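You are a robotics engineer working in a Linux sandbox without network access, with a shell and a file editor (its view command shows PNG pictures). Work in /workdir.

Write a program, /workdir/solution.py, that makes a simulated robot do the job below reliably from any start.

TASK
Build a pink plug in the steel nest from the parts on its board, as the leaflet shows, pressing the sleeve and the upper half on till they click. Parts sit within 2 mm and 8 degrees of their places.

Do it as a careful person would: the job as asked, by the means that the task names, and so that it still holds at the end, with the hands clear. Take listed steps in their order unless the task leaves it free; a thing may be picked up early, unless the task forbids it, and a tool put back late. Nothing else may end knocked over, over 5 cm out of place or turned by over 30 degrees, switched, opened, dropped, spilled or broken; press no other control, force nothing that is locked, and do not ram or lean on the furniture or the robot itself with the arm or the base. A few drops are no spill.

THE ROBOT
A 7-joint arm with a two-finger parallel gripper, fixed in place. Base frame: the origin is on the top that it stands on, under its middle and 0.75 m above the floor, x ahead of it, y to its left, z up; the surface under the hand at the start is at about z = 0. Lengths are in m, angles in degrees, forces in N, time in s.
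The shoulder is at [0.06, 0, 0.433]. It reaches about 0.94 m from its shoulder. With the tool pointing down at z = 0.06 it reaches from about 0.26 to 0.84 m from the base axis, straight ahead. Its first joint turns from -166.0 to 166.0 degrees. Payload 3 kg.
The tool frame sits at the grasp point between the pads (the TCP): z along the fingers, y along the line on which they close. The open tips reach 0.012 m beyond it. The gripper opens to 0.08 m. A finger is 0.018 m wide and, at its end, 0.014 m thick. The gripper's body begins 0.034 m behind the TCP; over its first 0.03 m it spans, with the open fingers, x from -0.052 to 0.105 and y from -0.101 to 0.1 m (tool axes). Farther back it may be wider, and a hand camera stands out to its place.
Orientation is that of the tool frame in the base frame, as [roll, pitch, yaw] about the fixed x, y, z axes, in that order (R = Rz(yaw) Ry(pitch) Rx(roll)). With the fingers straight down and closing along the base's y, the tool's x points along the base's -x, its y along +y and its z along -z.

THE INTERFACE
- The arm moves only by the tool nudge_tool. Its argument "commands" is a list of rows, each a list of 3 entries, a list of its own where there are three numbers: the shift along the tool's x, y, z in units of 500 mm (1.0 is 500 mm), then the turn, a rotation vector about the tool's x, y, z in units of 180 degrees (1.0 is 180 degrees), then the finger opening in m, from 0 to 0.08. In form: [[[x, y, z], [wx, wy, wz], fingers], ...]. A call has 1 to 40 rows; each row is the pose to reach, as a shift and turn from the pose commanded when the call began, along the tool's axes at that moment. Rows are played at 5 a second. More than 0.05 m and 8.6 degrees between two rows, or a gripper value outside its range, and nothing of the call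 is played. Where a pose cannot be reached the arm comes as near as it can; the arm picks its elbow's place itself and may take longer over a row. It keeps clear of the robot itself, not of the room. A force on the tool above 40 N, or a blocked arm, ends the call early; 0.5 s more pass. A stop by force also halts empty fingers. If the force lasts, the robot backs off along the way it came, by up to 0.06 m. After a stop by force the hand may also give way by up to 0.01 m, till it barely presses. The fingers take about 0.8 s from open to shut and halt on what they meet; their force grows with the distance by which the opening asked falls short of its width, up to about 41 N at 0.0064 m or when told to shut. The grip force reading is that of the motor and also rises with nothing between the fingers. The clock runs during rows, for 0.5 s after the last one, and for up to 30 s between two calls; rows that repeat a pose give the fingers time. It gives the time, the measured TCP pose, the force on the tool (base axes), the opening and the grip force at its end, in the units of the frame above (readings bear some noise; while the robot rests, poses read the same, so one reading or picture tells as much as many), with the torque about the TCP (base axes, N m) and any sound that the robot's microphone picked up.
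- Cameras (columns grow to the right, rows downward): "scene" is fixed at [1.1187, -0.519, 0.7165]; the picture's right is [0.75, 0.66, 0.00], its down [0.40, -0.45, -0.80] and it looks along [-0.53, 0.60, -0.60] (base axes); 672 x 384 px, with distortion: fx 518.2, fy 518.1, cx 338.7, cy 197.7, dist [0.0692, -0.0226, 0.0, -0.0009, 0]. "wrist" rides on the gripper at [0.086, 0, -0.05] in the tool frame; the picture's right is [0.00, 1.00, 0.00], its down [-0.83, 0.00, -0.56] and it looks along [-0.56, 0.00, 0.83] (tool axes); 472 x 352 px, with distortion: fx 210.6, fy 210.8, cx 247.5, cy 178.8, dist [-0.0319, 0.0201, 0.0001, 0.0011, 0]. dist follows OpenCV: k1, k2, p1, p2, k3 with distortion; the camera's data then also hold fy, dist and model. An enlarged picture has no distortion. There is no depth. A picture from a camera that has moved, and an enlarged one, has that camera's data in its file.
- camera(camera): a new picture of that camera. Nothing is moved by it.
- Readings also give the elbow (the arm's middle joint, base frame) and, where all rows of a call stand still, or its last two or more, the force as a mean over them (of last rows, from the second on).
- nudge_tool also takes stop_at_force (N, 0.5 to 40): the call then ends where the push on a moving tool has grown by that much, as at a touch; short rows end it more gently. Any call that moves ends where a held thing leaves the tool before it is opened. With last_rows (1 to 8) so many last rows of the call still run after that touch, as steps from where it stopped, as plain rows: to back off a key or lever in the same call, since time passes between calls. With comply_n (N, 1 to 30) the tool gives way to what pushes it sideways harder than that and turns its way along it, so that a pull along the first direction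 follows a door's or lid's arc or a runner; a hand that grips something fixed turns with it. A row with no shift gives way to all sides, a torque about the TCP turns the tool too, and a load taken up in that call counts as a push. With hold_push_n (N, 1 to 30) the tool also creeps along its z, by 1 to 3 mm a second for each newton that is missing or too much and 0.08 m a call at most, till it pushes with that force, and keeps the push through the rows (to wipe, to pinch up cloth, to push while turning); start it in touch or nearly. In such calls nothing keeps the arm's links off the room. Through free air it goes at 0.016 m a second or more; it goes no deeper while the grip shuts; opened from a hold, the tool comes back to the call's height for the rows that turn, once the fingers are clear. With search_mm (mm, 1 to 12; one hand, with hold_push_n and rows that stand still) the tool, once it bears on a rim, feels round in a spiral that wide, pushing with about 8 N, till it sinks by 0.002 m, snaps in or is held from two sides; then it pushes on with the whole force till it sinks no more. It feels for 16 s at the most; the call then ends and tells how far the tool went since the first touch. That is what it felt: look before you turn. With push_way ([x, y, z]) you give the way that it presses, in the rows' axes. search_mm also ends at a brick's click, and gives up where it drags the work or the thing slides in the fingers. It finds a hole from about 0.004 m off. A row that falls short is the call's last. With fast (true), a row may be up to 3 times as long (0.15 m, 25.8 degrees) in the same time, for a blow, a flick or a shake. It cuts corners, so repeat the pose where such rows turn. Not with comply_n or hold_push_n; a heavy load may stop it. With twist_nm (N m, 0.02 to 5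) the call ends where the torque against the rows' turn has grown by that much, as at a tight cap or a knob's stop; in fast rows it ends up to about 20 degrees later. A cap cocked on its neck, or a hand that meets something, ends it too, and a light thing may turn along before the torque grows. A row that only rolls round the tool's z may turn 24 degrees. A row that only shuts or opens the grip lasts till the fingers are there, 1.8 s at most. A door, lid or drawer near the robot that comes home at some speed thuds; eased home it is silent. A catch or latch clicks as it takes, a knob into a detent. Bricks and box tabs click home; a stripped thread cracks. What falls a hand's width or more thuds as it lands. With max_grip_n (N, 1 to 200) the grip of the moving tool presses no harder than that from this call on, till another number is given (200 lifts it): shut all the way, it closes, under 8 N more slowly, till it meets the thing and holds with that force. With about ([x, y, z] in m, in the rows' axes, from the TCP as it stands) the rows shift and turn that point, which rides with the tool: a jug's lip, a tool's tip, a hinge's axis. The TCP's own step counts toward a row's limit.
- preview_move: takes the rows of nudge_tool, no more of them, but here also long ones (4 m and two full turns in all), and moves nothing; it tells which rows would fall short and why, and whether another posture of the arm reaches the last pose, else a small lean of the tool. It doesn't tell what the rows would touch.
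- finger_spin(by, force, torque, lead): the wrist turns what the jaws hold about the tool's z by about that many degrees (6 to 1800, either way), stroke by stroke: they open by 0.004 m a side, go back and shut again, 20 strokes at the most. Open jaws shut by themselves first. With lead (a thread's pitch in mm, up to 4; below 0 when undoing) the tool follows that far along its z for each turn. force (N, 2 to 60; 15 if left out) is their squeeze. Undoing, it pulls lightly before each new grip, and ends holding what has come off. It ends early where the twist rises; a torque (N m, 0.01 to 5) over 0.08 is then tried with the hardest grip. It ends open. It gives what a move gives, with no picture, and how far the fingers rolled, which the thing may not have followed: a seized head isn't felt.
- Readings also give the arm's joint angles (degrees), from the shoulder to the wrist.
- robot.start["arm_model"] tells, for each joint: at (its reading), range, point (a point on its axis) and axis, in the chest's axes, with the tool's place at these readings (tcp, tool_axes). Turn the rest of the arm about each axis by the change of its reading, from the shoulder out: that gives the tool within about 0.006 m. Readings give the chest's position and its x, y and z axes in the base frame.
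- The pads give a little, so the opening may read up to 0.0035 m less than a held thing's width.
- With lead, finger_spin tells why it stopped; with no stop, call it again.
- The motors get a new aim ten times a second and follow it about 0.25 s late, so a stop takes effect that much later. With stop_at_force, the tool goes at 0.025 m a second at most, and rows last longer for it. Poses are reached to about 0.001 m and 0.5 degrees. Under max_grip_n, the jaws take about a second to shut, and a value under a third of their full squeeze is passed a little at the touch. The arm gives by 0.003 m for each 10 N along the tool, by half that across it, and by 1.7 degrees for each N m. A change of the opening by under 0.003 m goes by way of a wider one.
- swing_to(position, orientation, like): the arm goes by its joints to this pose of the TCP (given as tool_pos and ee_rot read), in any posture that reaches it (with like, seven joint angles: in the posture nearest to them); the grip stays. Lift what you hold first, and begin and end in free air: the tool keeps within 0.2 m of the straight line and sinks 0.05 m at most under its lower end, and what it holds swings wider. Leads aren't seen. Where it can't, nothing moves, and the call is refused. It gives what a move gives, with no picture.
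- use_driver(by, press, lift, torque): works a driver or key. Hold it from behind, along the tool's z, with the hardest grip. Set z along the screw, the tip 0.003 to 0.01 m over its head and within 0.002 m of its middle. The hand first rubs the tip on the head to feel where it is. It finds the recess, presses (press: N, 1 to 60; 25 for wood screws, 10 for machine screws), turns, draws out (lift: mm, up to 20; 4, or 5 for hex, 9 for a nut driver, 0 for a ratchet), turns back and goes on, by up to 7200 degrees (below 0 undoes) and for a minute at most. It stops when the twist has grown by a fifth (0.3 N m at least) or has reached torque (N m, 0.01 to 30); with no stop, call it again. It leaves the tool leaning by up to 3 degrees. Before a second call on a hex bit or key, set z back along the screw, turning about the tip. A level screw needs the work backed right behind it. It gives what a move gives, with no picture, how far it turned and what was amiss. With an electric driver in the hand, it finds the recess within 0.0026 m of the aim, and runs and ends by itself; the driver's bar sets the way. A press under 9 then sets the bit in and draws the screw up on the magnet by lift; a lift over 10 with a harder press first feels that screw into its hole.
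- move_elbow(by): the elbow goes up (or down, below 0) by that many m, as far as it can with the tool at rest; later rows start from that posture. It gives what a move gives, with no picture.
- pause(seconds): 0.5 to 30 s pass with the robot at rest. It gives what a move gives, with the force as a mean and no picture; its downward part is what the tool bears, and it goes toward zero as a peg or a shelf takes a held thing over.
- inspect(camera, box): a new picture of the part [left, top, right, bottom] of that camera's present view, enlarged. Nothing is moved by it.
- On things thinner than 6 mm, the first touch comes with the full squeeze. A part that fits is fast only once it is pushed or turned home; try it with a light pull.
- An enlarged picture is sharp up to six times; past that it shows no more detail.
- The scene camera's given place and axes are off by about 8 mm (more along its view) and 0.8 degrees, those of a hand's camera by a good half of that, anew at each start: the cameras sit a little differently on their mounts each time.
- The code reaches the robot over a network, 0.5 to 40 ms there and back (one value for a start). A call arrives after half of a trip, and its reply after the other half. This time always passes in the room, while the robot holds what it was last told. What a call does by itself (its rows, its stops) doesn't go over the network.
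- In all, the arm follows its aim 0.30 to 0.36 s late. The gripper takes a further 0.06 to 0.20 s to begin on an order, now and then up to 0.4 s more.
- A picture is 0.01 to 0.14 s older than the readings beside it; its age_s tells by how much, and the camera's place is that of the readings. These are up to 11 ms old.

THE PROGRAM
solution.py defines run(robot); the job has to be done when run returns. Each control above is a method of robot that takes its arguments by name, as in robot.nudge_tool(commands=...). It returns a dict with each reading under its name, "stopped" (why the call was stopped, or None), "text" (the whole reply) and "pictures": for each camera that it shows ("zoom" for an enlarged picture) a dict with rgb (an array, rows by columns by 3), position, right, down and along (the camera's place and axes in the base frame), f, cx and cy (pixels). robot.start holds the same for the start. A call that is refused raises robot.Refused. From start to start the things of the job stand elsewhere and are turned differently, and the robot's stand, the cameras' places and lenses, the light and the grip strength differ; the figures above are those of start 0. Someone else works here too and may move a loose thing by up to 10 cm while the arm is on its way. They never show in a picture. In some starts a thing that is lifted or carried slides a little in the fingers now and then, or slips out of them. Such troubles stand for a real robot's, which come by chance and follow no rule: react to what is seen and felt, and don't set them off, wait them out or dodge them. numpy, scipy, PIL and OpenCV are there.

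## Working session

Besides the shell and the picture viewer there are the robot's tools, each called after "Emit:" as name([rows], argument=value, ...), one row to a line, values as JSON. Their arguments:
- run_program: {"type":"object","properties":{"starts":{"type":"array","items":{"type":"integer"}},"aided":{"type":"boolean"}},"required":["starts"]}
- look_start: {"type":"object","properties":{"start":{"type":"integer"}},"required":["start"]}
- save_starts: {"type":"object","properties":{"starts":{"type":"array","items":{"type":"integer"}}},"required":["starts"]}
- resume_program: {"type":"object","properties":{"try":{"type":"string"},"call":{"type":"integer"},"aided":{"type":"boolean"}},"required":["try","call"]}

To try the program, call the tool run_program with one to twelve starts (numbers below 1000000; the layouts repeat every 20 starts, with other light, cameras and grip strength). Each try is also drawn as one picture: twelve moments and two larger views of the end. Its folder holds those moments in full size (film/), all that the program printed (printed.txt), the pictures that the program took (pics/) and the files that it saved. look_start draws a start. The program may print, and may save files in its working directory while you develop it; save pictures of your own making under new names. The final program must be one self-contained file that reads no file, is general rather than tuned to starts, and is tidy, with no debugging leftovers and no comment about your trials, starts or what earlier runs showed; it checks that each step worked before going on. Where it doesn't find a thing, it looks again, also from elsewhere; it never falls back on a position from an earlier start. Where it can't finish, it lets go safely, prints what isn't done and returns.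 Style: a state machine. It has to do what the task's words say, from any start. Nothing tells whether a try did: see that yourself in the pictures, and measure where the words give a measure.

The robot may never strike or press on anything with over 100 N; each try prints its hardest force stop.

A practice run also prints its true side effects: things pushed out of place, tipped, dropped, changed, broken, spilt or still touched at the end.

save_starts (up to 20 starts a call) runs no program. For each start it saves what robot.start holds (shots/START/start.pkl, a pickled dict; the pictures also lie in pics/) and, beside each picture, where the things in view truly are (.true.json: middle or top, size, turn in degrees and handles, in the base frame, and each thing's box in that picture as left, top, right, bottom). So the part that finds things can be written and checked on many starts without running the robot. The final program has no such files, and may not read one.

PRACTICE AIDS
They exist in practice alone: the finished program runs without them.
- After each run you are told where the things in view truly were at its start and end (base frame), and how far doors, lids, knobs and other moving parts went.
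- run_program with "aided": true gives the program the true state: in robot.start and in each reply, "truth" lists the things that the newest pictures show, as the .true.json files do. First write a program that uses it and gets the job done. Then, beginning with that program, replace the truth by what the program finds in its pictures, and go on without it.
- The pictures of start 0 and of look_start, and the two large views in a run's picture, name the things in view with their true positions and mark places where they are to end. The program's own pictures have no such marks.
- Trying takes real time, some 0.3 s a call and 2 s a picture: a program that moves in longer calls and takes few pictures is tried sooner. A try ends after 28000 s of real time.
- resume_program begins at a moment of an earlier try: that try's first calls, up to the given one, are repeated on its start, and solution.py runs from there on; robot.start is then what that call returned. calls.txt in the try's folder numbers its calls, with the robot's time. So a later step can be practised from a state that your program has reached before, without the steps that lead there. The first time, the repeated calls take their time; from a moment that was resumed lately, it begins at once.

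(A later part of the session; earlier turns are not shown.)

```bash
cd /workdir && cat src/c_fit.py
```

```text
# ---------------------------------------------------------------- pictures and edge fitting

EDGE_FLOOR, EDGE_HALF = 0.025, 0.08     # contrasts at which an edge begins to count, and counts half
READING_NOISE = (0.13, 0.13, 0.13, 0.03, 0.03, 0.03)
SEEN, SURE = 0.55, 0.65                 # shares of its edges that a thing must show

Match = namedtuple("Match", "score T support")
score_of = itemgetter(0)


class Guess:
    """A pose to be fitted, and how far it may be off along and about its own axes (0 holds it fixed)."""

    def __init__(self, T, slack=(0, 0, 0, 0, 0, 0)):
        self.T = T.copy()
        self.prior = T.copy()
        self.slack = np.array(slack, float)


class View:
    """A picture with the camera pose that came with it."""

    def __init__(self, picture):
        self.rgb = picture["rgb"].astype(np.float32) / 255
        self.image = cv2.GaussianBlur(np.sqrt(self.rgb + 0.01), (0, 0), 0.7)
        self.size = np.array(self.rgb.shape[1::-1])
        self.focal = np.array([picture["f"], picture.get("fy", picture["f"])])
        self.centre = np.array([picture["cx"], picture["cy"]])
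        self.dist = picture.get("dist", np.zeros(5))
        axes = np.array([picture["right"], picture["down"], picture["along"]]).T
        self.given = np.eye(4)
        self.given[:3, :3] = Rotation.from_matrix(axes).as_matrix()
        self.given[:3, 3] = 1000 * np.array(picture["position"])
        self.jitter = Guess(np.eye(4), READING_NOISE)

    def camera(self, mount_error):
        return self.given @ mount_error @ self.jitter.T

    def tool(self, mount_error):
        return self.camera(mount_error) @ inv(MOUNT @ mount_error)

    def pixels(self, points):
        """Projects points given in the camera's frame."""
        depth = np.maximum(points[..., 2], 1.0)
        x, y = points[..., 0] / depth, points[..., 1] / depth
        k1, k2, p1, p2, k3 = self.dist
        r2 = np.minimum(x * x + y * y, 4.0)
        k = 1 + r2 * (k1 + r2 * (k2 + r2 * k3))
        bent = (x * k + 2 * p1 * x * y + p2 * (r2 + 2 * x * x), y * k + p1 * (r2 + 2 * y * y) + 2 * p2 * x * y)
        return np.stack(bent, -1) * self.focal + self.centre

    def shows(self, uv, margin=3):
        return ((uv > margin) & (uv < self.size - 1 - margin)).all(-1)

    def sample(self, image, uv):
        uv = uv.astype(np.float32)
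        return cv2.remap(image, uv[..., 0], uv[..., 1], cv2.INTER_LINEAR, borderMode=cv2.BORDER_REPLICATE)

    def on_plane(self, image, plane, half, cell):
        """Redraws the image on the x-y plane of a pose in the camera's frame; also tells which cells it covers."""
        ticks = np.arange(-half, half + 1) * cell
        points = move(plane, np.stack([*np.meshgrid(ticks, ticks), np.zeros((len(ticks),) * 2)], -1))
        uv = self.pixels(points)
        seen = self.shows(uv, 1) & (points[..., 2] > 10)
        if seen.any():
            image = cv2.GaussianBlur(image, (0, 0), max(0.3, 0.4 * cell * self.focal[0] / np.median(points[seen, 2])))
        return self.sample(image, uv), seen

    def edge_offsets(self, uv, normal, width):
        """For each point, the offset along its normal to the likeliest edge, and that edge's weight."""
        reach = int(2.5 * width) + 3
        steps = np.arange(-reach, reach + 1)
        line = uv[:, None] + steps[None, :, None] * normal[:, None]
        tangent = normal[:, None, ::-1] * (1, -1)
        profile = sum(self.sample(self.image, line + t * tangent) for t in (-1.5, 0, 1.5)) / 3
        slope = np.linalg.norm(profile[:, 2:] - profile[:, :-2], axis=2)
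        left, mid, right = slope[:, :-2], slope[:, 1:-1], slope[:, 2:]
        peak = (mid > left) & (mid >= right) & (mid > EDGE_FLOOR)
        offset = steps[2:-2] + 0.5 * (left - right) / np.minimum(left - 2 * mid + right, -1e-6)
        weight = peak * mid / (mid + EDGE_HALF) * np.exp(-0.5 * (offset / width) ** 2)
        rows, best = np.arange(len(uv)), weight.argmax(1)
        return np.where(weight[rows, best] > 0, offset[rows, best], 0), weight[rows, best]


class Sighting:
    """A shape in a view. Its pose is in the base frame, or in the tool's if it rides with the hand.
    Hiders are the shapes that may stand in front of it, with their poses in the base frame."""

    def __init__(self, view, shape, guess, in_hand=False, hiders=()):
        self.view, self.shape, self.guess, self.in_hand, self.hiders = view, shape, guess, in_hand, hiders
        self.point = self.along = np.zeros((0, 3))

    def frame(self, mount_error):
        """The frame of its pose, seen from the camera."""
        return inv(MOUNT @ mount_error if self.in_hand else self.view.camera(mount_error))

    def select(self, mount_error, clip=True):
        """Chooses the edge points that are in sight."""
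        T = self.frame(mount_error) @ self.guess.T
        index = self.shape.edges_seen_from(inv(T)[:3, 3])
        points = move(T, self.shape.point[index])
        keep = (points[:, 2] > 10) & (self.view.shows(self.view.pixels(points)) | (not clip))
        for shape, place in self.hiders:
            local = inv(place) @ self.view.camera(mount_error)
            keep[keep] = ~shape.hides(local[:3, 3], move(local, points[keep]), grow=0.15)
        self.point, self.along = self.shape.point[index[keep]], self.shape.along[index[keep]]

    def measure(self, mount_error, width_mm):
        """Edge offsets, their weights, and their derivatives by the shape's pose and by the camera's."""
        T = self.frame(mount_error) @ self.guess.T
        q = move(T, self.point)
        uv = self.view.pixels(q)
        tangent = self.view.pixels(q + 0.05 * self.along @ T[:3, :3].T) - uv
        normal = unit(tangent)[:, ::-1] * (1, -1)
        grad = np.stack([np.sum((self.view.pixels(q + 0.01 * e) - uv) * normal, 1) for e in np.eye(3)], 1) / 0.01
        scale = self.view.focal[0] / max(10.0, np.median(q[:, 2]))
        offset, weight = self.view.edge_offsets(uv, normal, max(0.9, width_mm * scale))
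        weight *= np.minimum(1, np.linalg.norm(tangent, axis=1) / (0.025 * scale))
        local = grad @ T[:3, :3]
        by_pose = np.c_[local, np.radians(np.cross(self.point, local))]
        by_camera = -np.c_[grad, np.radians(np.cross(q, grad))]
        return offset, weight, by_pose, by_camera

    def support(self, mount_error):
        """The share of the expected edge points that lie on an edge of the picture."""
        self.select(mount_error)
        if len(self.point) < 25:
            return 0.0
        return float(np.mean(self.measure(mount_error, 0.15)[1] > 0.15))


def fit(sightings, mount, widths=(0.8, 0.5, 0.3, 0.15), jitter=False):
    """Moves the guesses until the shapes' edges meet those of the pictures. The mount error is a guess too;
    with jitter, each view's own pose may give by the noise of its reading."""
    guesses = [mount] + [s.guess for s in sightings] + [s.view.jitter for s in sightings if jitter]
    guesses = list({id(g): g for g in guesses}.values())
    columns = {id(g): 6 * i + np.arange(6) for i, g in enumerate(guesses)}
    slack = np.concatenate([g.slack for g in guesses])
    free = slack > 0
    pull = 1 / slack[free] ** 2
    for width in widths:
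        for s in sightings:
            s.select(mount.T)
        for _ in range(3):
            H, b = np.zeros((len(slack), len(slack))), np.zeros(len(slack))
            for s in sightings:
                if len(s.point) < 5:
                    continue
                offset, weight, by_pose, by_camera = s.measure(mount.T, width)
                J = np.zeros((len(offset), len(slack)))
                J[:, columns[id(mount)]], J[:, columns[id(s.guess)]] = by_camera, by_pose
                if jitter and not s.in_hand:
                    J[:, columns[id(s.view.jitter)]] = by_camera
                weight = weight * 0.1 * min(1, 0.3 / width) ** 2
                H += J.T @ (J * weight[:, None])
                b += J.T @ (weight * offset)
            drift = [inv(g.prior) @ g.T for g in guesses]
            drift = np.concatenate([np.r_[d[:3, 3], rotvec_of(d)] for d in drift])
            step = np.zeros(len(slack))
            step[free] = np.linalg.solve(H[np.ix_(free, free)] + np.diag(pull), b[free] - pull * drift[free])
            for g, d in zip(guesses, step.reshape(-1, 6)):
                g.T = g.T @ pose(d[:3], d[3:])


def slide(sighting, mount_error, trials, plane, reach, cell):
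    """Slides the shape, from each trial pose, over a plane through its middle, by up to reach either way.
    Returns the score and the pose of each trial's best match."""
    view = sighting.view
    plane_seen = sighting.frame(mount_error) @ plane
    eye = inv(plane_seen)[:3, 3]

    def cast(points):
        return (eye + (points - eye) * eye[2] / (eye[2] - points[:, 2:]))[:, :2] / cell

    stencils = []
    for T in trials:
        trial = Sighting(view, sighting.shape, Guess(T), sighting.in_hand, sighting.hiders)
        trial.select(mount_error, clip=False)
        spots = cast(move(inv(plane) @ T, trial.point))
        ahead = cast(move(inv(plane) @ T, trial.point + 0.05 * trial.along)) - spots
        stencils.append((spots, 2 * np.arctan2(ahead[:, 1], ahead[:, 0])))
    radius = min(250, int(max(np.abs(spots).max(initial=0) for spots, _ in stencils)) + 2)
    steps = int(reach / cell)
    image, seen = view.on_plane(view.image, plane_seen, radius + steps, cell)
    gx, gy = cv2.Scharr(image, -1, 1, 0) / 16, cv2.Scharr(image, -1, 0, 1) / 16
    field = np.dstack([np.sum(gy * gy - gx * gx, 2), np.sum(-2 * gx * gy, 2)])
    strength = np.sqrt(np.linalg.norm(field, axis=2, keepdims=True)) + 1e-6
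    field = cv2.GaussianBlur(field * seen[..., None] / (strength * (strength + EDGE_HALF)), (0, 0), 0.8)
    found = []
    for T, (spots, angle) in zip(trials, stencils):
        stencil = np.zeros((2 * radius + 1, 2 * radius + 1, 2), np.float32)
        cols, rows = np.clip(np.round(spots).astype(int) + radius, 0, 2 * radius).T
        np.add.at(stencil, (rows, cols), np.c_[np.cos(angle), np.sin(angle)] / max(len(angle), 50))
        _, score, _, (col, row) = cv2.minMaxLoc(cv2.matchTemplate(field.astype(np.float32), stencil, cv2.TM_CCORR))
        found.append((score, plane @ flat((col - steps) * cell, (row - steps) * cell) @ inv(plane) @ T))
    return found


def slide_together(views, mount_error, shape, trials, pivot, reach, cell):
    """Slides the shape in several views, and puts each trial where their lines of sight meet.
    The trials all have the pivot, a point of the shape, in the same place."""
    start = move(trials[0], pivot)
    eyes = np.array([view.camera(mount_error)[:3, 3] for view in views]) - start
    slides = [slide(Sighting(view, shape, None), mount_error, trials, pose(start), reach, cell) for view in views]
    found = []
    for T, matches in zip(trials, zip(*slides)):
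        sights = unit(np.array([move(P, pivot) for _, P in matches]) - start - eyes)
        across = np.eye(3) - sights[:, :, None] * sights[:, None]
        shift = np.linalg.solve(across.sum(0) + 1e-3 * np.eye(3), np.einsum("vij,vj->i", across, eyes))
        miss = np.linalg.norm(np.einsum("vij,vj->vi", across, shift - eyes))
        found.append((sum(score for score, _ in matches) - 0.03 * miss, pose(shift) @ T))
    return found


def lying(rests, pivot, spot):
    """Poses with the pivot on the spot, in each of the rests and turned every way."""
    return [flat(*spot, yaw) @ rest @ pose(-pivot) for rest in rests for yaw in range(0, 360, 10)]


def identify(views, mount_error, shape, rests, pivot, spot, reach, hiders):
    """The match in which the shape, with its pivot within reach of the spot, explains the views best.
    What the hiders cover counts half as missing, so that a known thing is not taken for the shape."""
    def fitted(T):
        guess = Guess(T, (4, 4, 4, 15, 15, 15))
        whole = [Sighting(view, shape, guess) for view in views]
        fit(whole, Guess(mount_error), (1.5, 0.8, 0.5, 0.3, 0.15), jitter=True)
        shown = [Sighting(view, shape, guess, hiders=hiders) for view in views]
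        hits = sum(s.support(mount_error) * len(s.point) for s in shown)
        count = max(1, sum(len(s.point) for s in whole + shown) / 2)
        return Match(hits - 0.35 * count, guess.T, hits / count)

    def leaning(T, step):
        leans = [turned(T, (step * x, step * y, 0), shape.middle) for x, y in product(range(-2, 3), repeat=2)]
        return best_of(slide_together(views, mount_error, shape, leans, shape.middle, 4, 0.4), 2)

    trials = lying(rests, pivot, spot)
    seeds = best_of(slide_together(views, mount_error, shape, trials, pivot, reach, 0.6), 8, angle=40)
    best = max((fitted(T) for seed in seeds for T in (seed, leaning(seed, 15)[0])), key=score_of)
    overturned = turned(best.T, 180 * best.T[:3, 1], shape.middle)
    return max([best] + [fitted(T) for T in leaning(best.T, 5) + leaning(overturned, 5)], key=score_of)


def yellowness(view, mount_error, known, spot):
    """How much yellower each pixel is than what lies round it, but for the known things."""
    eye = inv(view.camera(mount_error))
    scale = view.focal[0] / move(eye, spot)[2]
    _, green, blue = np.moveaxis(view.rgb, 2, 0)
    tint = cv2.GaussianBlur((green - blue) / (green + blue + 0.3), (0, 0), 0.4 * scale)
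    tint = cv2.morphologyEx(tint, cv2.MORPH_TOPHAT, np.ones((int(15 * scale),) * 2))
    for shape, T in known:
        for piece in shape.pieces:
            outline = cv2.convexHull(view.pixels(move(eye @ T, piece)).astype(np.int32))
            cv2.fillConvexPoly(tint, outline, 0)
            cv2.polylines(tint, [outline], True, 0, int(2.5 * scale) + 1)
    return cv2.GaussianBlur(tint, (0, 0), 1.5 * scale)


def yellow_spots(view, mount_error, known, plane, reach):
    """Where on the plane small yellow things show, and how strongly."""
    tint = yellowness(view, mount_error, known, plane[:3, 3])
    tint, seen = view.on_plane(tint, inv(view.camera(mount_error)) @ plane, reach, 1.0)
    peaks = np.argwhere((tint == cv2.dilate(tint, np.ones((9, 9)))) & (tint > 0.07) & seen)
    return [(tint[row, col], plane @ flat(col - reach, row - reach)) for row, col in peaks]


def yellow_core(views, mount_error, known, spot):
    """The place near the spot where the views agree that something yellow is."""
    points = spot + np.moveaxis(np.mgrid[-15:16, -15:16, -30:31], 0, -1).reshape(31 * 31, -1, 3)
    score = 0
    for view in views:
        uv = view.pixels(move(inv(view.camera(mount_error)), points))
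        score += np.sqrt(np.maximum(view.sample(yellowness(view, mount_error, known, spot), uv), 0)) * view.shows(uv)
    near = np.linalg.norm(points - points[score == score.max()][0], axis=2) < 14
    return points[near & (score >= 0.92 * score.max())].mean(0)


def board_candidates(view, cell=4.0):
    """Where a wooden board with a steel plate in its middle may lie on the dark cloth, with scores."""
    middle, half, radius = flat(350, 0, BOARD_THICK), int(850 / cell), int(215 / cell)
    red, green, blue = np.moveaxis(view.rgb + 0.02, 2, 0)
    total = red + green + blue
    wood = np.clip((green - blue) / total, -0.02, 0.09) - 1.5 * np.clip((red - green) / total - 0.12, 0, 0.06)
    image, seen = view.on_plane(wood.astype(np.float32), inv(view.given) @ middle, half, cell)
    seen = seen.astype(np.float32)
    image *= seen
    x, y = np.meshgrid(*[np.arange(-radius, radius + 1) * cell] * 2)
    found = []
    for yaw in range(-90, 90, 5):
        u, v = np.abs(move(flat(yaw=-yaw), np.dstack([x, y, 0 * x]))[..., :2]).transpose(2, 0, 1)
        area = ((u < 185) & (v < 100)).astype(np.float32)
        board = ((u < 160) & (v < 75) & ((u > 52) | (v > 42))).astype(np.float32)
        n, nb, s, ss, sb = (cv2.matchTemplate(a, b, cv2.TM_CCORR) for a, b in (
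            (seen, area), (seen, board), (image, area), (image * image, area), (image, board)))
        n = np.maximum(n, 1)
        spread = np.maximum(ss - s * s / n, 1e-4 * n) * np.maximum(nb - nb * nb / n, 1)
        score = (sb - s * nb / n) / np.sqrt(spread) * n / area.sum()
        _, best, _, (col, row) = cv2.minMaxLoc(score)
        found.append((best, middle @ flat((col + radius - half) * cell, (row + radius - half) * cell, 0, yaw)))
    return found


def best_of(found, count=1, distance=np.inf, angle=0.0):
    """The best poses of (score, pose) pairs, leaving out those within the distance and the angle of a better one."""
    kept = []
    for _, T in sorted(found, key=score_of, reverse=True):
        if len(kept) < count and not any(alike(other, T, distance, angle) for other in kept):
            kept.append(T)
    return kept
```

```bash
cd /workdir && cat src/d_arm.py
```

```text
# ---------------------------------------------------------------- the arm and its hand camera

GIVE = 8    # near the work the tool yields to pushes of over so many newtons


class Trouble(Exception):
    """A step did not work."""


def heading(T):
    """The hand's yaw against the direction from the robot to it, within the range that the wrist has."""
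    return (yaw_of(T @ FLIP) - np.degrees(np.arctan2(T[1, 3], T[0, 3])) + 150) % 360 - 150


def between(start, ends, step):
    """Poses on the straight ways through the ends, near enough to each other to be rows."""
    poses = []
    for start, end in zip([start, *ends], ends):
        shift, turn = end[:3, 3] - start[:3, 3], rotvec_of(end @ inv(start))
        count = int(np.ceil(max(np.linalg.norm(shift) / step, np.linalg.norm(turn) / 8, 1)))
        poses += [pose(s * shift) @ turned(start, s * turn) for s in np.arange(1, count + 1) / count]
    return poses


def route(start, targets):
    """The targets, with a waypoint added where the wrist has to turn the long way round."""
    poses = [start]
    for end in targets:
        turn = heading(end) - heading(poses[-1])
        if abs(turn) > 120 and angle_of(end @ inv(poses[-1])) > 10:
            poses.append(pose((end - poses[-1])[:3, 3] / 2) @ turned(poses[-1], (0, 0, turn / 2)))
        poses.append(end)
    return poses[1:]


def strained(tool, amount):
    """The pose nearer to the robot and leaning more, so that it is harder to reach."""
    inward = -8 * amount * unit(tool[:3, 3] * (1, 1, 0))
    return pose(inward) @ turned(tool, 12 * amount * np.cross((0, 0, -1), tool[:3, 2]))


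class Arm:
    """Moves the tool to poses in the base frame and takes enlarged pictures with the hand camera."""

    def __init__(self, robot):
        self.robot = robot
        self.lens = View(robot.start["pictures"]["wrist"])
        self.mount = Guess(np.eye(4), (5, 5, 8, 0.6, 0.6, 0.6))
        self.opening = 80.0
        self.offsets = []
        self.clicked = False
        self.read(robot.start)
        self.aim, self.doubt = self.T, 0.1

    def read(self, reply):
        self.reading = pose(1000 * np.array(reply["tool_pos"]))
        self.reading[:3, :3] = Rotation.from_euler("xyz", reply["ee_rot"], degrees=True).as_matrix()
        self.gap = 1000 * reply["finger_gap"]
        self.force = np.array(reply.get("mean force", reply["ft_force"]))
        self.joints = reply["joint angles"]
        self.short = any(name.startswith("out of reach") for name in reply)
        for sound in re.findall("snap|click|pop", str(reply.get("heard"))):
            self.clicked = sound != "pop"

    @property
    def T(self):
        """The tool's pose, in the frame that the hand camera's places are given in."""
        return pose(np.mean(self.offsets[-12:], 0) if self.offsets else (0, 0, 0)) @ self.reading

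    @property
    def M(self):
        """How the hand camera sits on its mount."""
        return self.mount.T

    def rows(self, poses):
        steps = [inv(self.aim) @ T for T in poses]
        return [[list(T[:3, 3] / 500), list(rotvec_of(T) / 180), self.opening / 1000] for T in steps]

    def reaches(self, *targets):
        """Tells whether the arm can go through the targets. A turn may go on past 180 degrees from row to row."""
        rows = self.rows(route(self.aim, targets))
        for before, row in zip(rows, rows[1:]):
            other_way = list(row[1] - 2 * unit(np.array(row[1])))
            row[1] = min(row[1], other_way, key=lambda turn: np.linalg.norm(np.subtract(turn, before[1])))
        return not self.robot.preview_move(commands=rows).get("would fall short")

    def play(self, poses, give=GIVE, **options):
        """Plays rows and tells why they were stopped, if they were. With give, the tool yields to a harder push.
        The arm lands within a millimetre of its aim, so the aim is filtered from the readings."""
        if give:
            options["comply_n"] = give
        way = inv(self.aim) @ poses[-1]
        reply = self.robot.nudge_tool(commands=self.rows(poses), **options)
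        self.read(reply)
        self.aim = poses[-1].copy()
        self.doubt += 1e-4 * (way[:3, 3] @ way[:3, 3] + angle_of(way) ** 2) + 0.003
        miss, stopped = inv(self.aim) @ self.T, reply["stopped"] or ""
        if stopped or self.short:
            self.aim, self.doubt = self.T, 0.3
        elif np.linalg.norm(self.force) < 1.5:
            if np.linalg.norm(miss[:3, 3]) > (3 if give else 9):
                self.aim, self.doubt = self.T, 10.0
            else:
                gain = self.doubt / (self.doubt + (0.1 if give else 3.0))
                self.aim = self.aim @ pose(gain * miss[:3, 3], gain * rotvec_of(miss))
                self.doubt *= 1 - gain
        if "left the tool" in stopped and not self.opening:
            raise Trouble("it has slipped out of the fingers")
        return stopped

    def go(self, *targets, step=30.0, give=GIVE):
        """Moves through free air. Where its joints or its own body hold the arm up, it goes on in short rows,
        and at last without give, as it then keeps clear of itself."""
        way, halts = between(self.aim, route(self.aim, targets), step), 0
        while way:
            rows = way[:38]
            stopped = self.play(rows + rows[-1:] * 2, give if halts < 3 else 0)
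            misses = [np.linalg.norm((T - self.T)[:3, 3]) + angle_of(inv(T) @ self.T) for T in rows]
            if halts < 5 and (re.search("robot's body|left the tool", stopped) if stopped else self.short):
                way = between(self.aim, way[min(np.argmin(misses) + 1, len(way) - 1):], 7)
                halts += 3 if "body" in stopped else 1
            elif stopped or misses[-1] > 14:
                raise Trouble(stopped or "the arm fell short")
            else:
                way = way[38:]

    def feel(self, target, step, force):
        """Moves toward the target till the tool meets something."""
        self.play(between(self.aim, [target], step) + [target] * 2, stop_at_force=force)

    def settle(self, target, slack):
        """Comes down on the target again and again, till the tool rests within the slack along its own axes."""
        for attempt in range(10):
            hop = pose(move(flat(yaw=137 * attempt), (0.8, 0, 4)))
            way = [hop @ target, raised(target, 2), target] if attempt else [target, target]
            self.play(between(self.aim, way, 10) + [target])
            if (np.abs(inv(target) @ self.T)[:3, 3] < slack).all():
                break

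    def untwist(self):
        """Lifts the elbow back over the hand if the forearm is twisted, as the wrist then runs into its ends."""
        if abs(self.joints[4]) > 25:
            self.read(self.robot.move_elbow(by=0.2))

    def unwind(self):
        """Swings the wrist back from its overturned posture, in which it cannot bend far."""
        orientation = Rotation.from_matrix(self.reading[:3, :3]).as_euler("xyz", degrees=True)
        self.read(self.robot.swing_to(position=list(self.reading[:3, 3] / 1000), orientation=list(orientation),
                                      like=[*self.joints[:4], 0, -self.joints[5], -heading(self.reading)]))
        self.aim, self.doubt = self.T, 10.0

    def grip(self, opening, **options):
        self.opening = float(opening)
        self.play([self.aim] * 3, **options)

    def look(self, point, radius):
        """An enlarged picture of the ball with this radius round the point."""
        seen = move(inv(self.T @ MOUNT @ self.M), point)
        size = self.lens.size
        half = size / 2 * np.clip(2 * radius * self.lens.focal[0] / max(seen[2], 1) / size[1], 1 / 6, 0.98)
        middle = np.clip(self.lens.pixels(seen), half, size - half)
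        box = [int(round(v)) for v in (*(middle - half), *(middle + half))]
        view = View(self.robot.inspect(camera="wrist", box=box)["pictures"]["zoom"])
        self.offsets.append((view.given @ inv(MOUNT))[:3, 3] - self.reading[:3, 3])
        return view

    def fingers(self, view):
        """The fingers as hiders in a view."""
        return [(FINGER, view.tool(self.M) @ F) for F in finger_poses(self.gap)]
```

```bash
cd /workdir && cat src/e_plan.py
```

```text
# ---------------------------------------------------------------- the parts and how to take hold of them

# The line in the part that the fingers close along, the point between them, the width there, how far the tips reach
# beyond that point, and how high over its seat the part may be let go (below 0: it cannot be put in so).
Hold = namedtuple("Hold", "axis centre width bite leeway", defaults=(0, -1))
Grasp = namedtuple("Grasp", "cost tool hold opening direct fall", defaults=(0,))

ACROSS, ALONG, UPRIGHT = np.eye(3)
LOWER_HOLDS = [Hold(ACROSS, (0, 4, RIM / 2), 27.3, 2.45, 2.0), Hold(ALONG, (0, 0, RIM / 2), 42.7, -1.0, 10.5)]
UPPER_HOLDS = [Hold(ACROSS, (0, 4, RIM / 2), 27.3, 2.45, 1.0), Hold(ALONG, (0, 0, RIM / 2), 42.7, -1.0, 2.5)]
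PIN_HOLDS = [Hold(ALONG, (0, 0.2, 5.82), 29.0, 1.3, 2.3), Hold(ACROSS, (0, -10.3, 3.3), 5.8),
             Hold(UPRIGHT, (0, -10.3, 4.8), 9.6), Hold(UPRIGHT, (0, 2, 5.82), 6.4), Hold(UPRIGHT, (0, 11, 5.82), 6.4),
             Hold(ACROSS, (0, 11, 5.82), 1.3),
             *(Hold((x, 0, 0.855), (0, -10.3, 4.5), 10.5) for x in (0.518, -0.518))]
SLEEVE_HOLDS = [Hold(ALONG, (0, 0, 0), 23.0, -1.8, 2.0),
                *(Hold((x, 0, z), (0, 0, 0), 9.8) for x, z in ring(1, 12)[[0, 1, -1]])]
SHIFTS = [flat(*xy) for xy in ((0.6, 0), (-0.6, 0), (0, -0.7), (0, 0.7), (1.2, 0), (-1.2, 0))]


def rolled(*angles, pitch=0):
    return [pose(rotvec=(pitch, 0, 0)) @ pose(rotvec=(0, angle, 0)) for angle in angles]


@dataclass(eq=False)
class Part:
    """A part of the plug, and how far the work on it has come."""

    name: str
    shape: Shape
    home: np.ndarray            # its place on the board, in the nest's frame
    seat: np.ndarray            # its place in the plug, in the lower half's frame
    rests: list                 # the ways in which it can lie, the right one first
    holds: list
    grip: float
    lift: float                 # how high over the seat it is lined up
    slack: tuple                # and how closely
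    tries: list                 # how it is shifted or turned if it does not go in at once
    slop: float = 2.4           # how much higher than foreseen it may come to rest and yet be in
    core: tuple = None          # the middle of its body, if it is yellow
    force: float = 3            # the hardest press on it
    clicks: bool = False
    play: tuple = (1.4, 4)      # how far off its seat, and how much turned, it still sits in it
    twins: tuple = (np.eye(4),)     # the turns that leave it the same
    T: np.ndarray = None        # its pose when last seen on the table
    held: np.ndarray = None     # its pose in the tool frame while the fingers hold it
    hold: Hold = None
    at_home: bool = True
    pushed: bool = False
    clicked: bool = False
    seated: bool = False
    troubles: int = 0
    grasps: int = 0
    misses: tuple = ()          # the tool's poses in the grasps that failed

    def righted(self, T, up):
        """Of the poses that are the same as T, the one whose z points most nearly that way."""
        return max((T @ twin for twin in self.twins), key=lambda P: P[:3, 2] @ up)


def kit():
    """The parts in the leaflet's order."""
    pin_rests = rolled(0, 90, -90, pitch=-7) + rolled(180)
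    pin_rests += [rest for pitch in (25, 55) for rest in rolled(0, 90, -90, 180, pitch=pitch)]
    sleeve_rests = [rest for pitch in (0, 40, -40, 90, -90) for rest in rolled(0, 45, pitch=pitch)]
    lower = Part("lower half", LOWER, flat(-115, -26.4, STAND_HIGH), np.eye(4), rolled(0, 35, -35, 180), LOWER_HOLDS,
                 grip=20, lift=17, slack=(0.4, 0.4, 1.0), tries=SHIFTS)
    pins = [Part(f"{which} pin", PIN, flat(x, -34.9, STAND_HIGH), flat(side * POCKET_X, 22.2, 2.1), pin_rests,
                 PIN_HOLDS, grip=15, lift=lift, slack=(0.17, 0.4, 0.7), tries=[flat(0.4), flat(-0.4)] + SHIFTS[2:4],
                 slop=1.1, core=(0, -10.3, 4.5), play=(1.4, 12))
            for which, x, side, lift in (("first", 96, 1, 5), ("second", 138, -1, 6))]
    sleeve = Part("sleeve", SLEEVE, flat(115, 34.2, 14.75), flat(0, -28.8, RIM), sleeve_rests, SLEEVE_HOLDS,
                  grip=15, lift=7, slack=(0.4, 0.25, 0.7), tries=rolled(4, -4) + SHIFTS[2:4] + rolled(8, -8),
                  slop=-np.inf, core=(0, 0, 0), force=15, clicks=True, play=(2.5, 8), twins=rolled(0, 90, 180, 270))
    upper = Part("upper half", UPPER, flat(-115, 38.4, STAND_HIGH + RIM) @ FLIP, flat(0, 0, 2 * RIM) @ FLIP,
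                 rolled(180, 145, -145, 0), UPPER_HOLDS, grip=20, lift=8, slack=(0.3, 0.3, 0.7), tries=SHIFTS,
                 force=28, clicks=True, play=(2, 5))
    return [lower, *pins, sleeve, upper]


def grid(xs, ys, zs):
    return np.array(list(product(xs, ys, zs)), float)


FINGER_POINTS = np.vstack([FINGER.point[::3], grid(np.linspace(-4.5, 4.5, 6), np.linspace(0, 14.3, 9), [TIP])])
BODY_POINTS = np.vstack([grid(np.linspace(-52, 105, 42), np.linspace(-101, 100, 52), [-34]),
                         grid([-52, 105], np.linspace(-101, 100, 26), np.linspace(-100, -40, 7)),
                         prism(ring(52), -270, -200)])
FAR_END = 195.0     # the leaflet stands beyond the board's far end; no part of the hand goes farther than this
OPEN_SPOT = (80, 12)    # where the board is the most open
TURN_END = 35.0     # the hand is free to turn as far out as this


def hand_points(*gaps):
    return np.vstack([BODY_POINTS] + [move(F, FINGER_POINTS) for gap in gaps for F in finger_poses(gap)])


class Relief:
    """How high things stand on each spot of the board and round it."""

    CELL, HALF = 0.5, 360

    def __init__(self, board, things, margin):
        self.board, self.frame = board, inv(board)
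        self.height = np.full((int(2 * self.HALF / self.CELL) + 1,) * 2, -BOARD_THICK, np.float32)
        pieces = [move(self.frame @ T, piece) for shape, T in things for piece in shape.pieces]
        for piece in sorted(pieces, key=lambda p: p[:, 2].max()):
            cv2.fillConvexPoly(self.height, cv2.convexHull(self.cells(piece)), float(piece[:, 2].max()))
        size = 2 * int(margin / self.CELL) + 1
        self.height = cv2.dilate(self.height, np.ones((size, size), np.uint8))

    def cells(self, points):
        return np.round((np.clip(points[:, :2], -self.HALF, self.HALF) + self.HALF) / self.CELL).astype(np.int32)

    def gaps(self, T, points):
        """How far each point of something with this pose could go down."""
        points = move(self.frame @ T, points)
        cols, rows = self.cells(points).T
        return points[:, 2] - self.height[rows, cols]

    def landing(self, eye, point):
        """Where a small thing lies that shows on the line from the eye through the point."""
        line = point + np.outer(np.arange(-70, 40), unit(point - eye))
        return line[np.argmax(self.gaps(np.eye(4), line) < 4)]

    def overhang(self, tool):
        return move(self.frame @ tool, BODY_POINTS)[:, 0].max() - FAR_END

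    def allows(self, tool):
        return self.overhang(tool) < 0 and -135 < heading(tool) < 195


def bite_of(held, hold):
    """How far the finger tips reach beyond the less well covered of the hold's two ends."""
    ends = move(held, np.array(hold.centre) + np.outer((1, -1), hold.axis) * hold.width / 2)
    return np.min(np.interp(np.abs(ends[:, 0]), (4.5, 7.55, 8.8), (TIP, 10.95, 0)) - ends[:, 2])


def stand_off(held, hold, seat, relief):
    """How high over its seat the held part is when the fingers come to rest on something."""
    return max(0.0, -relief.gaps(seat @ inv(held), hand_points(hold.width, hold.width + 6)).min())


def insertable(held, hold, seat, relief, spare=0.0):
    """Tells whether a part can be put on its seat as it is held."""
    tool = seat @ inv(held)
    return (abs(held[1, :3] @ hold.axis) > 0.995 and tilt_of(tool @ FLIP) < 24 and relief.allows(tool)
            and stand_off(held, hold, seat, relief) + spare <= hold.leeway)


def hand_frames(part, T, hold):
    """Frames of the hand at the hold's centre, and what each costs for leaning or for closing askew."""
    axis, centre = T[:3, :3] @ hold.axis, move(T, hold.centre)
    slope = np.degrees(np.arcsin(min(1, abs(axis[2]))))
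    if slope > 45:
        return
    for side, share in product((1, -1), (1, 0.6, 0) if slope > 2 else (1,)):
        y = unit(side * axis * (1, 1, share))
        z = unit(y[2] * y - (0, 0, 1))
        level = framed(np.cross(y, z), z, centre)
        down = (inv(level) @ T @ inv(part.home))[:3, 2] * -1
        own = np.degrees(np.arctan2(down[0], down[2]))
        for lean in {*range(-30, 51, 10), float(np.clip(own, -20, 40))}:
            yield level @ rolled(lean)[0], abs(lean) / 20 + abs(lean - own) / 8 + slope * (1 - share) / 4


def eased(part, T, held, most):
    """The part's pose, tipped by up to so many degrees so that the hand that holds it leans less."""
    tool = T @ inv(held)
    lean = min(most, tilt_of(tool @ FLIP)) * unit(np.cross((0, 0, 1), tool[:3, 2]))
    return turned(T, lean, part.shape.middle)


def fall(part, held):
    """How far the held part has to fall if it is let go so that it comes to its right rest."""
    T = eased(part, part.rests[0], held, 20)
    return max(0.0, move(T, part.shape.corners)[:, 2].min() - move(T @ inv(held), BODY_POINTS)[:, 2].min())


def grasps(part, T, seat, wide, tight):
    """The ways to take the part from where it lies, the best first."""
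    found = []
    for rank, hold in enumerate(part.holds):
        hands = {spare: hand_points(hold.width, hold.width + spare) for spare in (10, 5)}
        for frame, cost in hand_frames(part, T, hold):
            if not wide.allows(frame):
                continue
            cost += abs(heading(frame) - 20) / 100 + 3 * rank + max(0, wide.overhang(frame) + 25) / 12
            for shift, spare in product((0, 4, -4), hands):
                extra = abs(shift) / 3 + (10 - spare) / 3
                tool = frame @ flat(shift, 0, hold.bite - TIP)
                if (not shift and insertable(inv(tool) @ T, hold, seat, tight, 0.4)
                        and wide.gaps(tool, hands[spare]).min() > 0.8):
                    found.append(Grasp(cost + extra, tool, hold, hold.width + spare, True))
                tool = frame @ flat(shift, 0, 3.5 - TIP)
                room = wide.gaps(tool, hands[spare]).min()
                bite = bite_of(inv(raised(tool, max(0, -room))) @ T, hold)
                if bite > 0.2:
                    tool = raised(tool, max(0, np.clip(bite - 1.5, -0.7, 0.9) - room))
                    drop = fall(part, inv(tool) @ T)
                    extra += 20 - min(bite, 3) + min(drop, 30) / 2
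                    found.append(Grasp(cost + extra, tool, hold, hold.width + spare, False, drop))
    return sorted(found, key=lambda g: g.cost)


def on_top(part, point, yaw):
    """The pose in which the shut fingers touch the part from above, over this point of it."""
    x, y, _ = move(part.T, point)
    return flat(x, y, move(part.T, part.shape.corners)[:, 2].max() + TIP, yaw) @ FLIP


def drags(part, seat, wide, tight):
    """Ways to pull the part to a more open place, as the first and last pose of the shut fingers on its top."""
    hand, points, own = hand_points(0), part.shape.point, Relief(wide.board, [(part.shape, part.T)], 0)
    tools = [on_top(part, point, yaw_of(wide.board) + yaw) @ flat(x, y)
             for point in (part.core or part.shape.middle, part.shape.middle + (0, 7, 0))
             for x, y in product((0, 4, -4), (0, 7, -7, 12, -12)) for yaw in (0, 30, -30, 60, -60, 90, -90)]
    tools = [raised(T, -own.gaps(T, hand).min()) for T in tools if wide.allows(T)]
    found = []
    for way, length in product(ring(1, 12), (10, 20, 30)):
        shifts = [flat(*way * step) for step in np.arange(0, length + 1, 2.5)]
        tool = next((T for T in tools if all(wide.gaps(S @ T, hand).min() > 1.5 for S in shifts)
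                     and wide.allows(shifts[-1] @ T)), None)
        if tool is not None:
            stuck = [np.mean(tight.gaps(S @ part.T, points) < -1.5) for S in shifts]
            end = raised(shifts[-1] @ part.T, -max(0, tight.gaps(shifts[-1] @ part.T, points).min()))
            choice = len(grasps(part, end, seat, wide, tight))
            spot = move(wide.frame @ end, part.shape.middle)[:2]
            far = np.linalg.norm(spot - OPEN_SPOT) + 10 * max(0, abs(spot[1]) - 52)
            found.append((length / 10 + 60 * (max(stuck) - stuck[0]) + far / 10 - 3 * np.log1p(choice),
                          tool, shifts[-1] @ tool))
    return found


def free_spots(shape, rest, relief, ys, yaws):
    """Poses in which the shape lies on the bare board, and what each costs for being out of the way."""
    rest = flat(z=-move(rest, shape.corners)[:, 2].min()) @ rest
    apron = move(rest, shape.point[::4]) * (1, 1, 0)
    spots = [(abs(x) / 50 + (yaw != 0), relief.board @ flat(x, y, 0, yaw))
             for x, y, yaw in product(range(-140, 141, 10), ys, yaws)]
    return [(cost, spot @ rest) for cost, spot in spots if np.abs(relief.gaps(spot, apron)).max() < 0.5]


def places(part, stands, seat, roomy, wide, tight):
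    """Poses of the hand in which the held part may be let go, each with the best poses to take it anew; the best
    first. A part that cannot be righted goes along the board's edge, where the hand has the most room to lean."""
    right, hand = part.rests[0], hand_points(part.hold.width, part.hold.width + 6)
    as_held = min((right @ roll for roll in rolled(0, 90, -90, 180)), key=lambda T: tilt_of(T @ inv(part.held) @ FLIP))
    found = []
    for P in (roomy.board @ stand for stand in stands):
        drop = max(0.0, 0.8 - roomy.gaps(P @ inv(part.held), hand).min())
        if drop < 1.5:
            found.append((drop, raised(P @ inv(part.held), drop), P, True))
    for base, rest, ys, yaws in ((5, right, range(-60, 61, 10), range(0, 360, 45)), (60, as_held, (-60, 60), (90, -90))):
        tips = (0, 10, 20) if tilt_of(rest @ inv(part.held) @ FLIP) > 20 else (0,)
        for (cost, P), tip in product(free_spots(part.shape, rest, roomy, ys, yaws), tips):
            T = eased(part, P, part.held, tip)
            tool = raised(T, -roomy.gaps(T, part.shape.corners).min()) @ inv(part.held)
            drop = max(0.0, 0.8 - roomy.gaps(tool, hand).min())
            if drop < 25:
                found.append((base + cost + drop + tip / 2, raised(tool, drop), P, rest is right))
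    for _, tool, P, righted in sorted(found, key=score_of):
        if tilt_of(tool @ FLIP) < 62 and roomy.allows(tool):
            anew = [g for g in grasps(part, P, seat, wide, tight) if (g.direct and g.cost < 5 if righted else g.fall < 15)]
            yield tool, [g.tool for g in anew[:2]]
```

```bash
cd /workdir && sed -n 1,300p src/f_job.py
```

```text
# ---------------------------------------------------------------- the job, as a state machine

LOWER_SEAT = flat(0, -1.52, 22.0)
LOOKOUT = pose((440, 0, 380), (0, 25, 0)) @ FLIP     # from here the hand camera overlooks the table
TRAVEL = 42.0       # the hand and its load travel at least this high over the board
GLIMPSED = 0.45     # the share of its edges that a partly covered or shaded thing must show
LEVEL, LOOSE = (2, 2, 0.5, 0.2, 0.2, 3), (1, 1, 1, 2, 2, 2)     # slacks of guesses
STILL, FLUSH, ROCKING = (1, 1, 0.3, 0.3, 0.3, 2), (1, 1, 0, 0, 0, 2), (1, 1, 0.3, 0.5, 3, 2)
TILES = [np.array(tile) for tile in product((0, -120, 120, -230), (0, -130, 130))]
NO_MATCH = Match(0, None, 0)
MAX_TROUBLES, MAX_GRASPS = 10, 12      # for each part


class Job:
    """Each state is a method that returns the name of the next state."""

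    def __init__(self, robot):
        self.robot, self.arm = robot, Arm(robot)
        self.parts = kit()
        self.lower = self.part = self.parts[0]
        self.nest = self.seat_seen = None
        self.surveyed = False

    # ------------------------------------------------------------ what is known

    def things(self):
        """The shapes on the table, but for the part in work, with their poses."""
        return [(BOARD, self.nest), (NEST, self.nest)] + [(p.shape, p.T) for p in self.parts if p is not self.part]

    def relief(self, margin):
        return Relief(self.nest, self.things(), margin)

    def seat(self):
        return (self.nest @ LOWER_SEAT if self.part is self.lower else self.lower.T) @ self.part.seat

    def near_seat(self, distance, angle):
        return alike(self.seat(), self.part.T, distance, angle)

    def turn_to(self, part):
        """Makes this the part in work. Each part keeps what was last heard of it."""
        self.part.clicked = self.arm.clicked
        self.part, self.arm.clicked = part, part.clicked

    def base(self):
        """The shape that the part is lined up with, and its pose."""
        return (NEST, self.nest) if self.part.shape in (LOWER, UPPER) else (LOWER, self.lower.T)

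    def hiders(self, view, shape, T):
        """What may stand between the camera and a shape with this pose."""
        near = [(other, P) for other, P in self.things()
                if other is BOARD or (other is not shape or shape is PIN) and np.linalg.norm((P - T)[:2, 3]) < 75]
        if self.part.held is not None:
            near.append((self.part.shape, view.tool(self.arm.M) @ self.part.held))
        return near + self.arm.fingers(view)

    # ------------------------------------------------------------ seeing

    def see(self, view, shape, T, slack, reach=0.0, more_hiders=()):
        """The pose of a thing that lies within reach of T, and its support."""
        M = self.arm.M
        sighting = Sighting(view, shape, Guess(T, slack), hiders=self.hiders(view, shape, T) + list(more_hiders))
        if reach:
            trials = [turned(T, (0, 0, yaw), shape.middle) for yaw in range(-9, 10, 3)]
            best, = best_of(slide(sighting, M, trials, pose(move(T, shape.middle)), reach, 0.4))
            sighting.guess = Guess(best, slack)
        fit([sighting], Guess(M))
        return sighting.guess.T, sighting.support(M)

    def see_nest(self, T):
        """The pose of the nest, if it lies near T and either way round, and its support."""
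        arm = self.arm
        trials = [T @ flat(yaw=yaw + half) for yaw in range(-10, 11, 2) for half in (0, 180)]
        T, = best_of(slide(Sighting(arm.look(T[:3, 3], 110), NEST, None), arm.M, trials, T @ flat(z=14), 50, 1.0))
        sighting = Sighting(arm.look(T[:3, 3], 80), NEST, Guess(T, (5, 5, 3, 0.2, 0.2, 3)))
        fit([sighting], Guess(arm.M), (2, 1, 0.5))
        return sighting.guess.T, sighting.support(arm.M)

    def see_nest_near(self, view, T, heights):
        """The pose of the nest in a close view. Its distance is the least sure, so several are tried."""
        M, hiders, centre = self.arm.M, self.arm.fingers(view), (0, 0, 25)
        trials = [T @ flat(0, 0, z, yaw) for yaw in (-1.5, 0, 1.5) for z in heights]
        T, = best_of(slide(Sighting(view, NEST, None, hiders=hiders), M, trials, T @ pose(centre), 16, 0.5))
        sight = unit(move(T, centre) - view.camera(M)[:3, 3])
        guesses = [Guess(pose(shift * sight) @ T, (4, 4, 4, 0.3, 0.3, 1)) for shift in range(-4, 5, 2)]
        sightings = [Sighting(view, NEST, guess, hiders=hiders) for guess in guesses]
        for sighting in sightings:
            fit([sighting], Guess(M), (0.5, 0.3, 0.15))
        return max(sightings, key=lambda s: s.support(M)).guess.T

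    def see_fingers(self):
        """Makes a first estimate of how the hand camera sits, from where it shows the fingers."""
        arm = self.arm
        pair = Shape([move(F, piece) for F in finger_poses(arm.gap) for piece in FINGER.pieces])
        sighting = Sighting(arm.look(arm.T[:3, 3], 28), pair, Guess(np.eye(4)), True)
        plane = facing_camera(pair.middle)
        trials = [pose(depth * plane[:3, 2]) for depth in range(-18, 19, 3)]
        shift, = best_of(slide(sighting, arm.M, trials, plane, 14, 0.3))
        arm.mount.T = inv(MOUNT) @ inv(shift) @ MOUNT @ arm.M
        fit([sighting], arm.mount, (1.2, 0.8, 0.5, 0.3, 0.15))
        return sighting

    def see_part(self, radius, reach):
        """Measures anew where the part lies, and tells whether it is there."""
        part = self.part
        view = self.arm.look(move(part.T, part.shape.middle), radius)
        T, support = self.see(view, part.shape, part.T, LEVEL if part.at_home else LOOSE, reach)
        if support > SEEN:
            part.T = T
        return support > SEEN

    def see_held(self, view):
        """Measures anew how the part sits in the fingers, in which it may have slid."""
        arm, part = self.arm, self.part
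        self.check_grip()
        hiders = arm.fingers(view) + [(NEST, self.nest)]
        sightings = [Sighting(view, part.shape, Guess(part.held, (0.7, 0.7, 0.7, 2, 2, 2)), True, hiders)]
        middle = move(part.held, part.shape.middle)
        trials = [turned(part.held, (0, lean, 0), part.shape.middle) for lean in range(-24, 25, 6)]
        for T in best_of(slide(sightings[0], arm.M, trials, facing_camera(middle), 7, 0.3), 2):
            sightings.append(Sighting(view, part.shape, Guess(T, (3, 3, 3, 5, 5, 5)), True, hiders))
        for sighting in sightings:
            fit([sighting], Guess(arm.M))
        supports = [s.support(arm.M) + 0.05 * (s is sightings[0]) for s in sightings]
        if max(supports) < SEEN:
            raise Trouble("it is not seen between the fingers")
        part.held = part.righted(sightings[np.argmax(supports)].guess.T, (0, 0, -1))

    def holds(self):
        return self.part.held is not None and abs(self.arm.gap - self.part.hold.width) < 3

    def check_grip(self):
        if not self.holds():
            raise Trouble("the fingers do not hold it")

    def sits(self):
        """Looks whether the part is on its seat, in doubt from two more sides."""
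        part, seat = self.part, self.seat()
        shape, place = self.base()
        for side in (0, -40, 40):
            if side:
                self.look_from(seat[:3, 3], (0, side, 55))
            view = self.arm.look(move(seat, part.shape.middle), 32)
            expected = self.see(view, shape, place, STILL, 3, [(part.shape, seat)])[0] @ inv(place) @ seat
            T, support = self.see(view, part.shape, expected, ROCKING, 2)
            part.T = seat @ inv(expected) @ T
            if support > SEEN and self.near_seat(*part.play):
                return True
        return False

    def follow_lower(self):
        """Measures anew where the lower half lies in the nest, which leaves it some play."""
        view = self.arm.look(self.lower.T[:3, 3], 40)
        nest, nest_support = self.see(view, NEST, self.nest, STILL, 3)
        T, support = self.see(view, LOWER, nest @ LOWER_SEAT, FLUSH, 2)
        if min(nest_support, support) > SEEN:
            shift = self.nest @ inv(nest) @ T @ inv(self.lower.T)
            for part in self.parts:
                part.T = shift @ part.T if part.seated else part.T

    def yellow_things(self):
        return [(TAG, self.nest)] + [(p.shape, p.T) for p in self.parts if p.core and p is not self.part]

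    def spots(self, tile):
        """Where on this tile of the table something like the part shows, the likeliest first."""
        arm, part = self.arm, self.part
        view = arm.look(tile[:3, 3], 100)
        if part.core:
            found = yellow_spots(view, arm.M, self.yellow_things(), tile, 80)
        else:
            trials = lying(part.rests, part.shape.middle, tile[:3, 3])
            found = slide(Sighting(view, part.shape, None), arm.M, trials, tile, 75, 0.9)
            found = [(score, pose(move(T, part.shape.middle))) for score, T in found if score > 0.2]
        eye, relief = view.camera(arm.M)[:3, 3], self.relief(0)
        return [relief.landing(eye, T[:3, 3]) for T in best_of(found, 4, 12, 180)]

    def examine(self, spot):
        """Fits the part to pictures of the spot from three sides. Another part in its known place is no match."""
        arm, part, views = self.arm, self.part, []
        for offset in ((80, 0, 80), (10, -60, 80), (10, 60, 80)):
            self.look_from(spot, offset)
            views.append(arm.look(spot, 40))
        pivot, reach = part.shape.middle, 20
        if part.core:
            pivot, spot, reach = np.array(part.core), yellow_core(views, arm.M, self.yellow_things(), spot), 8
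        match = identify(views, arm.M, part.shape, part.rests, pivot, spot, reach, self.things())
        apart = [np.linalg.norm(move(match.T, part.shape.middle) - move(T, shape.middle)) for shape, T in self.things()]
        return match if min(apart) > 4 else NO_MATCH

    # ------------------------------------------------------------ moving

    def over(self, tool):
        """The pose straight above, at the height for travel."""
        points = hand_points(self.arm.opening)
        if self.part.held is not None:
            points = np.vstack([points, move(self.part.held, self.part.shape.corners)])
        return raised(tool, max(0.0, TRAVEL - move(inv(self.nest) @ tool, points)[:, 2].min()))

    def way_over(self, tool):
        """The waypoints to the place over the pose. The hand turns only where it is well clear of the leaflet."""
        way = [self.over(self.arm.aim), self.over(tool)]
        if angle_of(inv(way[0]) @ way[1]) > 15:
            way[1:1] = [pose(self.nest[:3, 0] * min(0, TURN_END - (inv(self.nest) @ T)[0, 3])) @ T for T in way]
        return way

    def gets_to(self, tool, *onward, spare=1):
        """Tells whether the arm gets down to the pose, with some reach to spare, and on from there."""
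        harder = [strained(T, spare) for T in (self.over(tool), raised(tool, -3))]
        return self.arm.reaches(*self.way_over(tool), *harder, tool, *onward)

    def rise(self):
        arm = self.arm
        arm.go(raised(arm.aim, 8), step=4)
        arm.go(self.over(arm.aim))
        arm.untwist()

    def look_from(self, spot, offset):
        """Takes the hand to this offset from the spot, or as near to there as it can and may go."""
        x, y = move(inv(self.nest), spot)[:2] + offset[:2]
        for shift in range(0, 200, 30):
            tool = self.nest @ flat(min(x + shift, 115), np.clip(y, -90, 90), offset[2]) @ FLIP
            if self.gets_to(tool, spare=2):
                self.arm.go(*self.way_over(tool))
                return self.arm.untwist()

    def let_go(self):
        self.part.T = self.arm.T @ self.part.held
        self.arm.grip(self.part.hold.width + 6)
        self.part.held = None
        self.rise()

    def press(self, limit):
        """Presses down in steps, till it clicks or the force has reached the limit."""
        arm, clicked = self.arm, self.arm.clicked
        for _ in range(int(limit / 2.5) + 3):
            if arm.clicked > clicked or arm.force[2] > limit:
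                break
            arm.play([raised(arm.aim, -1)] * 3, give=30)

    def tried(self, tool):
        """What a pose of the tool costs for having been used in vain."""
        return 10 * sum(alike(tool, T, 10, 6) for T in self.part.misses)

    def choose_grasp(self):
        """The best grasp within reach, if there is one. Room and reach to spare are given up last."""
        part, seat = self.part, self.seat()
        for margin, spare in ((1.0, 1), (1.0, 0), (0.3, 0)):
            found, out_of_reach = grasps(part, part.T, seat, self.relief(margin), self.relief(0.5)), []
            for grasp in sorted(found, key=lambda g: g.cost + self.tried(g.tool)):
                if not any(alike(grasp.tool, T, 30, 6) for T in out_of_reach):
                    last = seat @ inv(part.T) @ grasp.tool
                    onward = [self.over(grasp.tool), self.over(last), last] if grasp.direct else []
                    if self.gets_to(grasp.tool, *onward, spare=spare):
                        return grasp
                    out_of_reach.append(grasp.tool)
        return None

    def places(self):
        stands = [other.home for other in self.parts if other.shape is self.part.shape and not other.at_home]
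        return places(self.part, stands, self.seat(), self.relief(3.0), self.relief(1.0), self.relief(0.5))

    def touch(self, tool):
        """Brings the shut fingers down on the part."""
        arm = self.arm
        arm.grip(0)
        arm.go(*self.way_over(tool))
        arm.go(raised(tool, 4), step=10)
        arm.feel(raised(tool, -2), 0.6, 3)

    def fits_in(self):
        """Tells whether the part can go on its seat as it is held."""
        part, seat = self.part, self.seat()
        tool = seat @ inv(part.held)
        return insertable(part.held, part.hold, seat, self.relief(0.5)) and self.arm.reaches(*self.way_over(tool), tool)

    def height(self):
        """How high over its seat the held part is."""
        return (self.arm.T @ self.part.held - self.seat_seen)[2, 3]

    def goes_in(self):
        """Lowers the held part with a light push. Tells whether it has clicked or is deep enough to be let go."""
        arm, part = self.arm, self.part
        arm.feel(raised(arm.aim, -self.height() - 1.5), 0.6, 3)
        self.check_grip()
        if not arm.clicked:
            self.press(1.5)
            self.check_grip()
        deep = stand_off(part.held, part.hold, self.seat(), self.relief(0.5)) + part.slop
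        return arm.clicked or self.height() < deep

    def onward(self):
        """The state to go on with. A part in the fingers gets a second try and a new grip by turns."""
        if self.part.held is None:
            return "approach"
        return "carry" if self.part.troubles % 2 else "set_down"

    # ------------------------------------------------------------ states

    def survey(self):
        """Looks for the board from high up, in one direction after the other, and for the nest on it."""
        arm = self.arm
```

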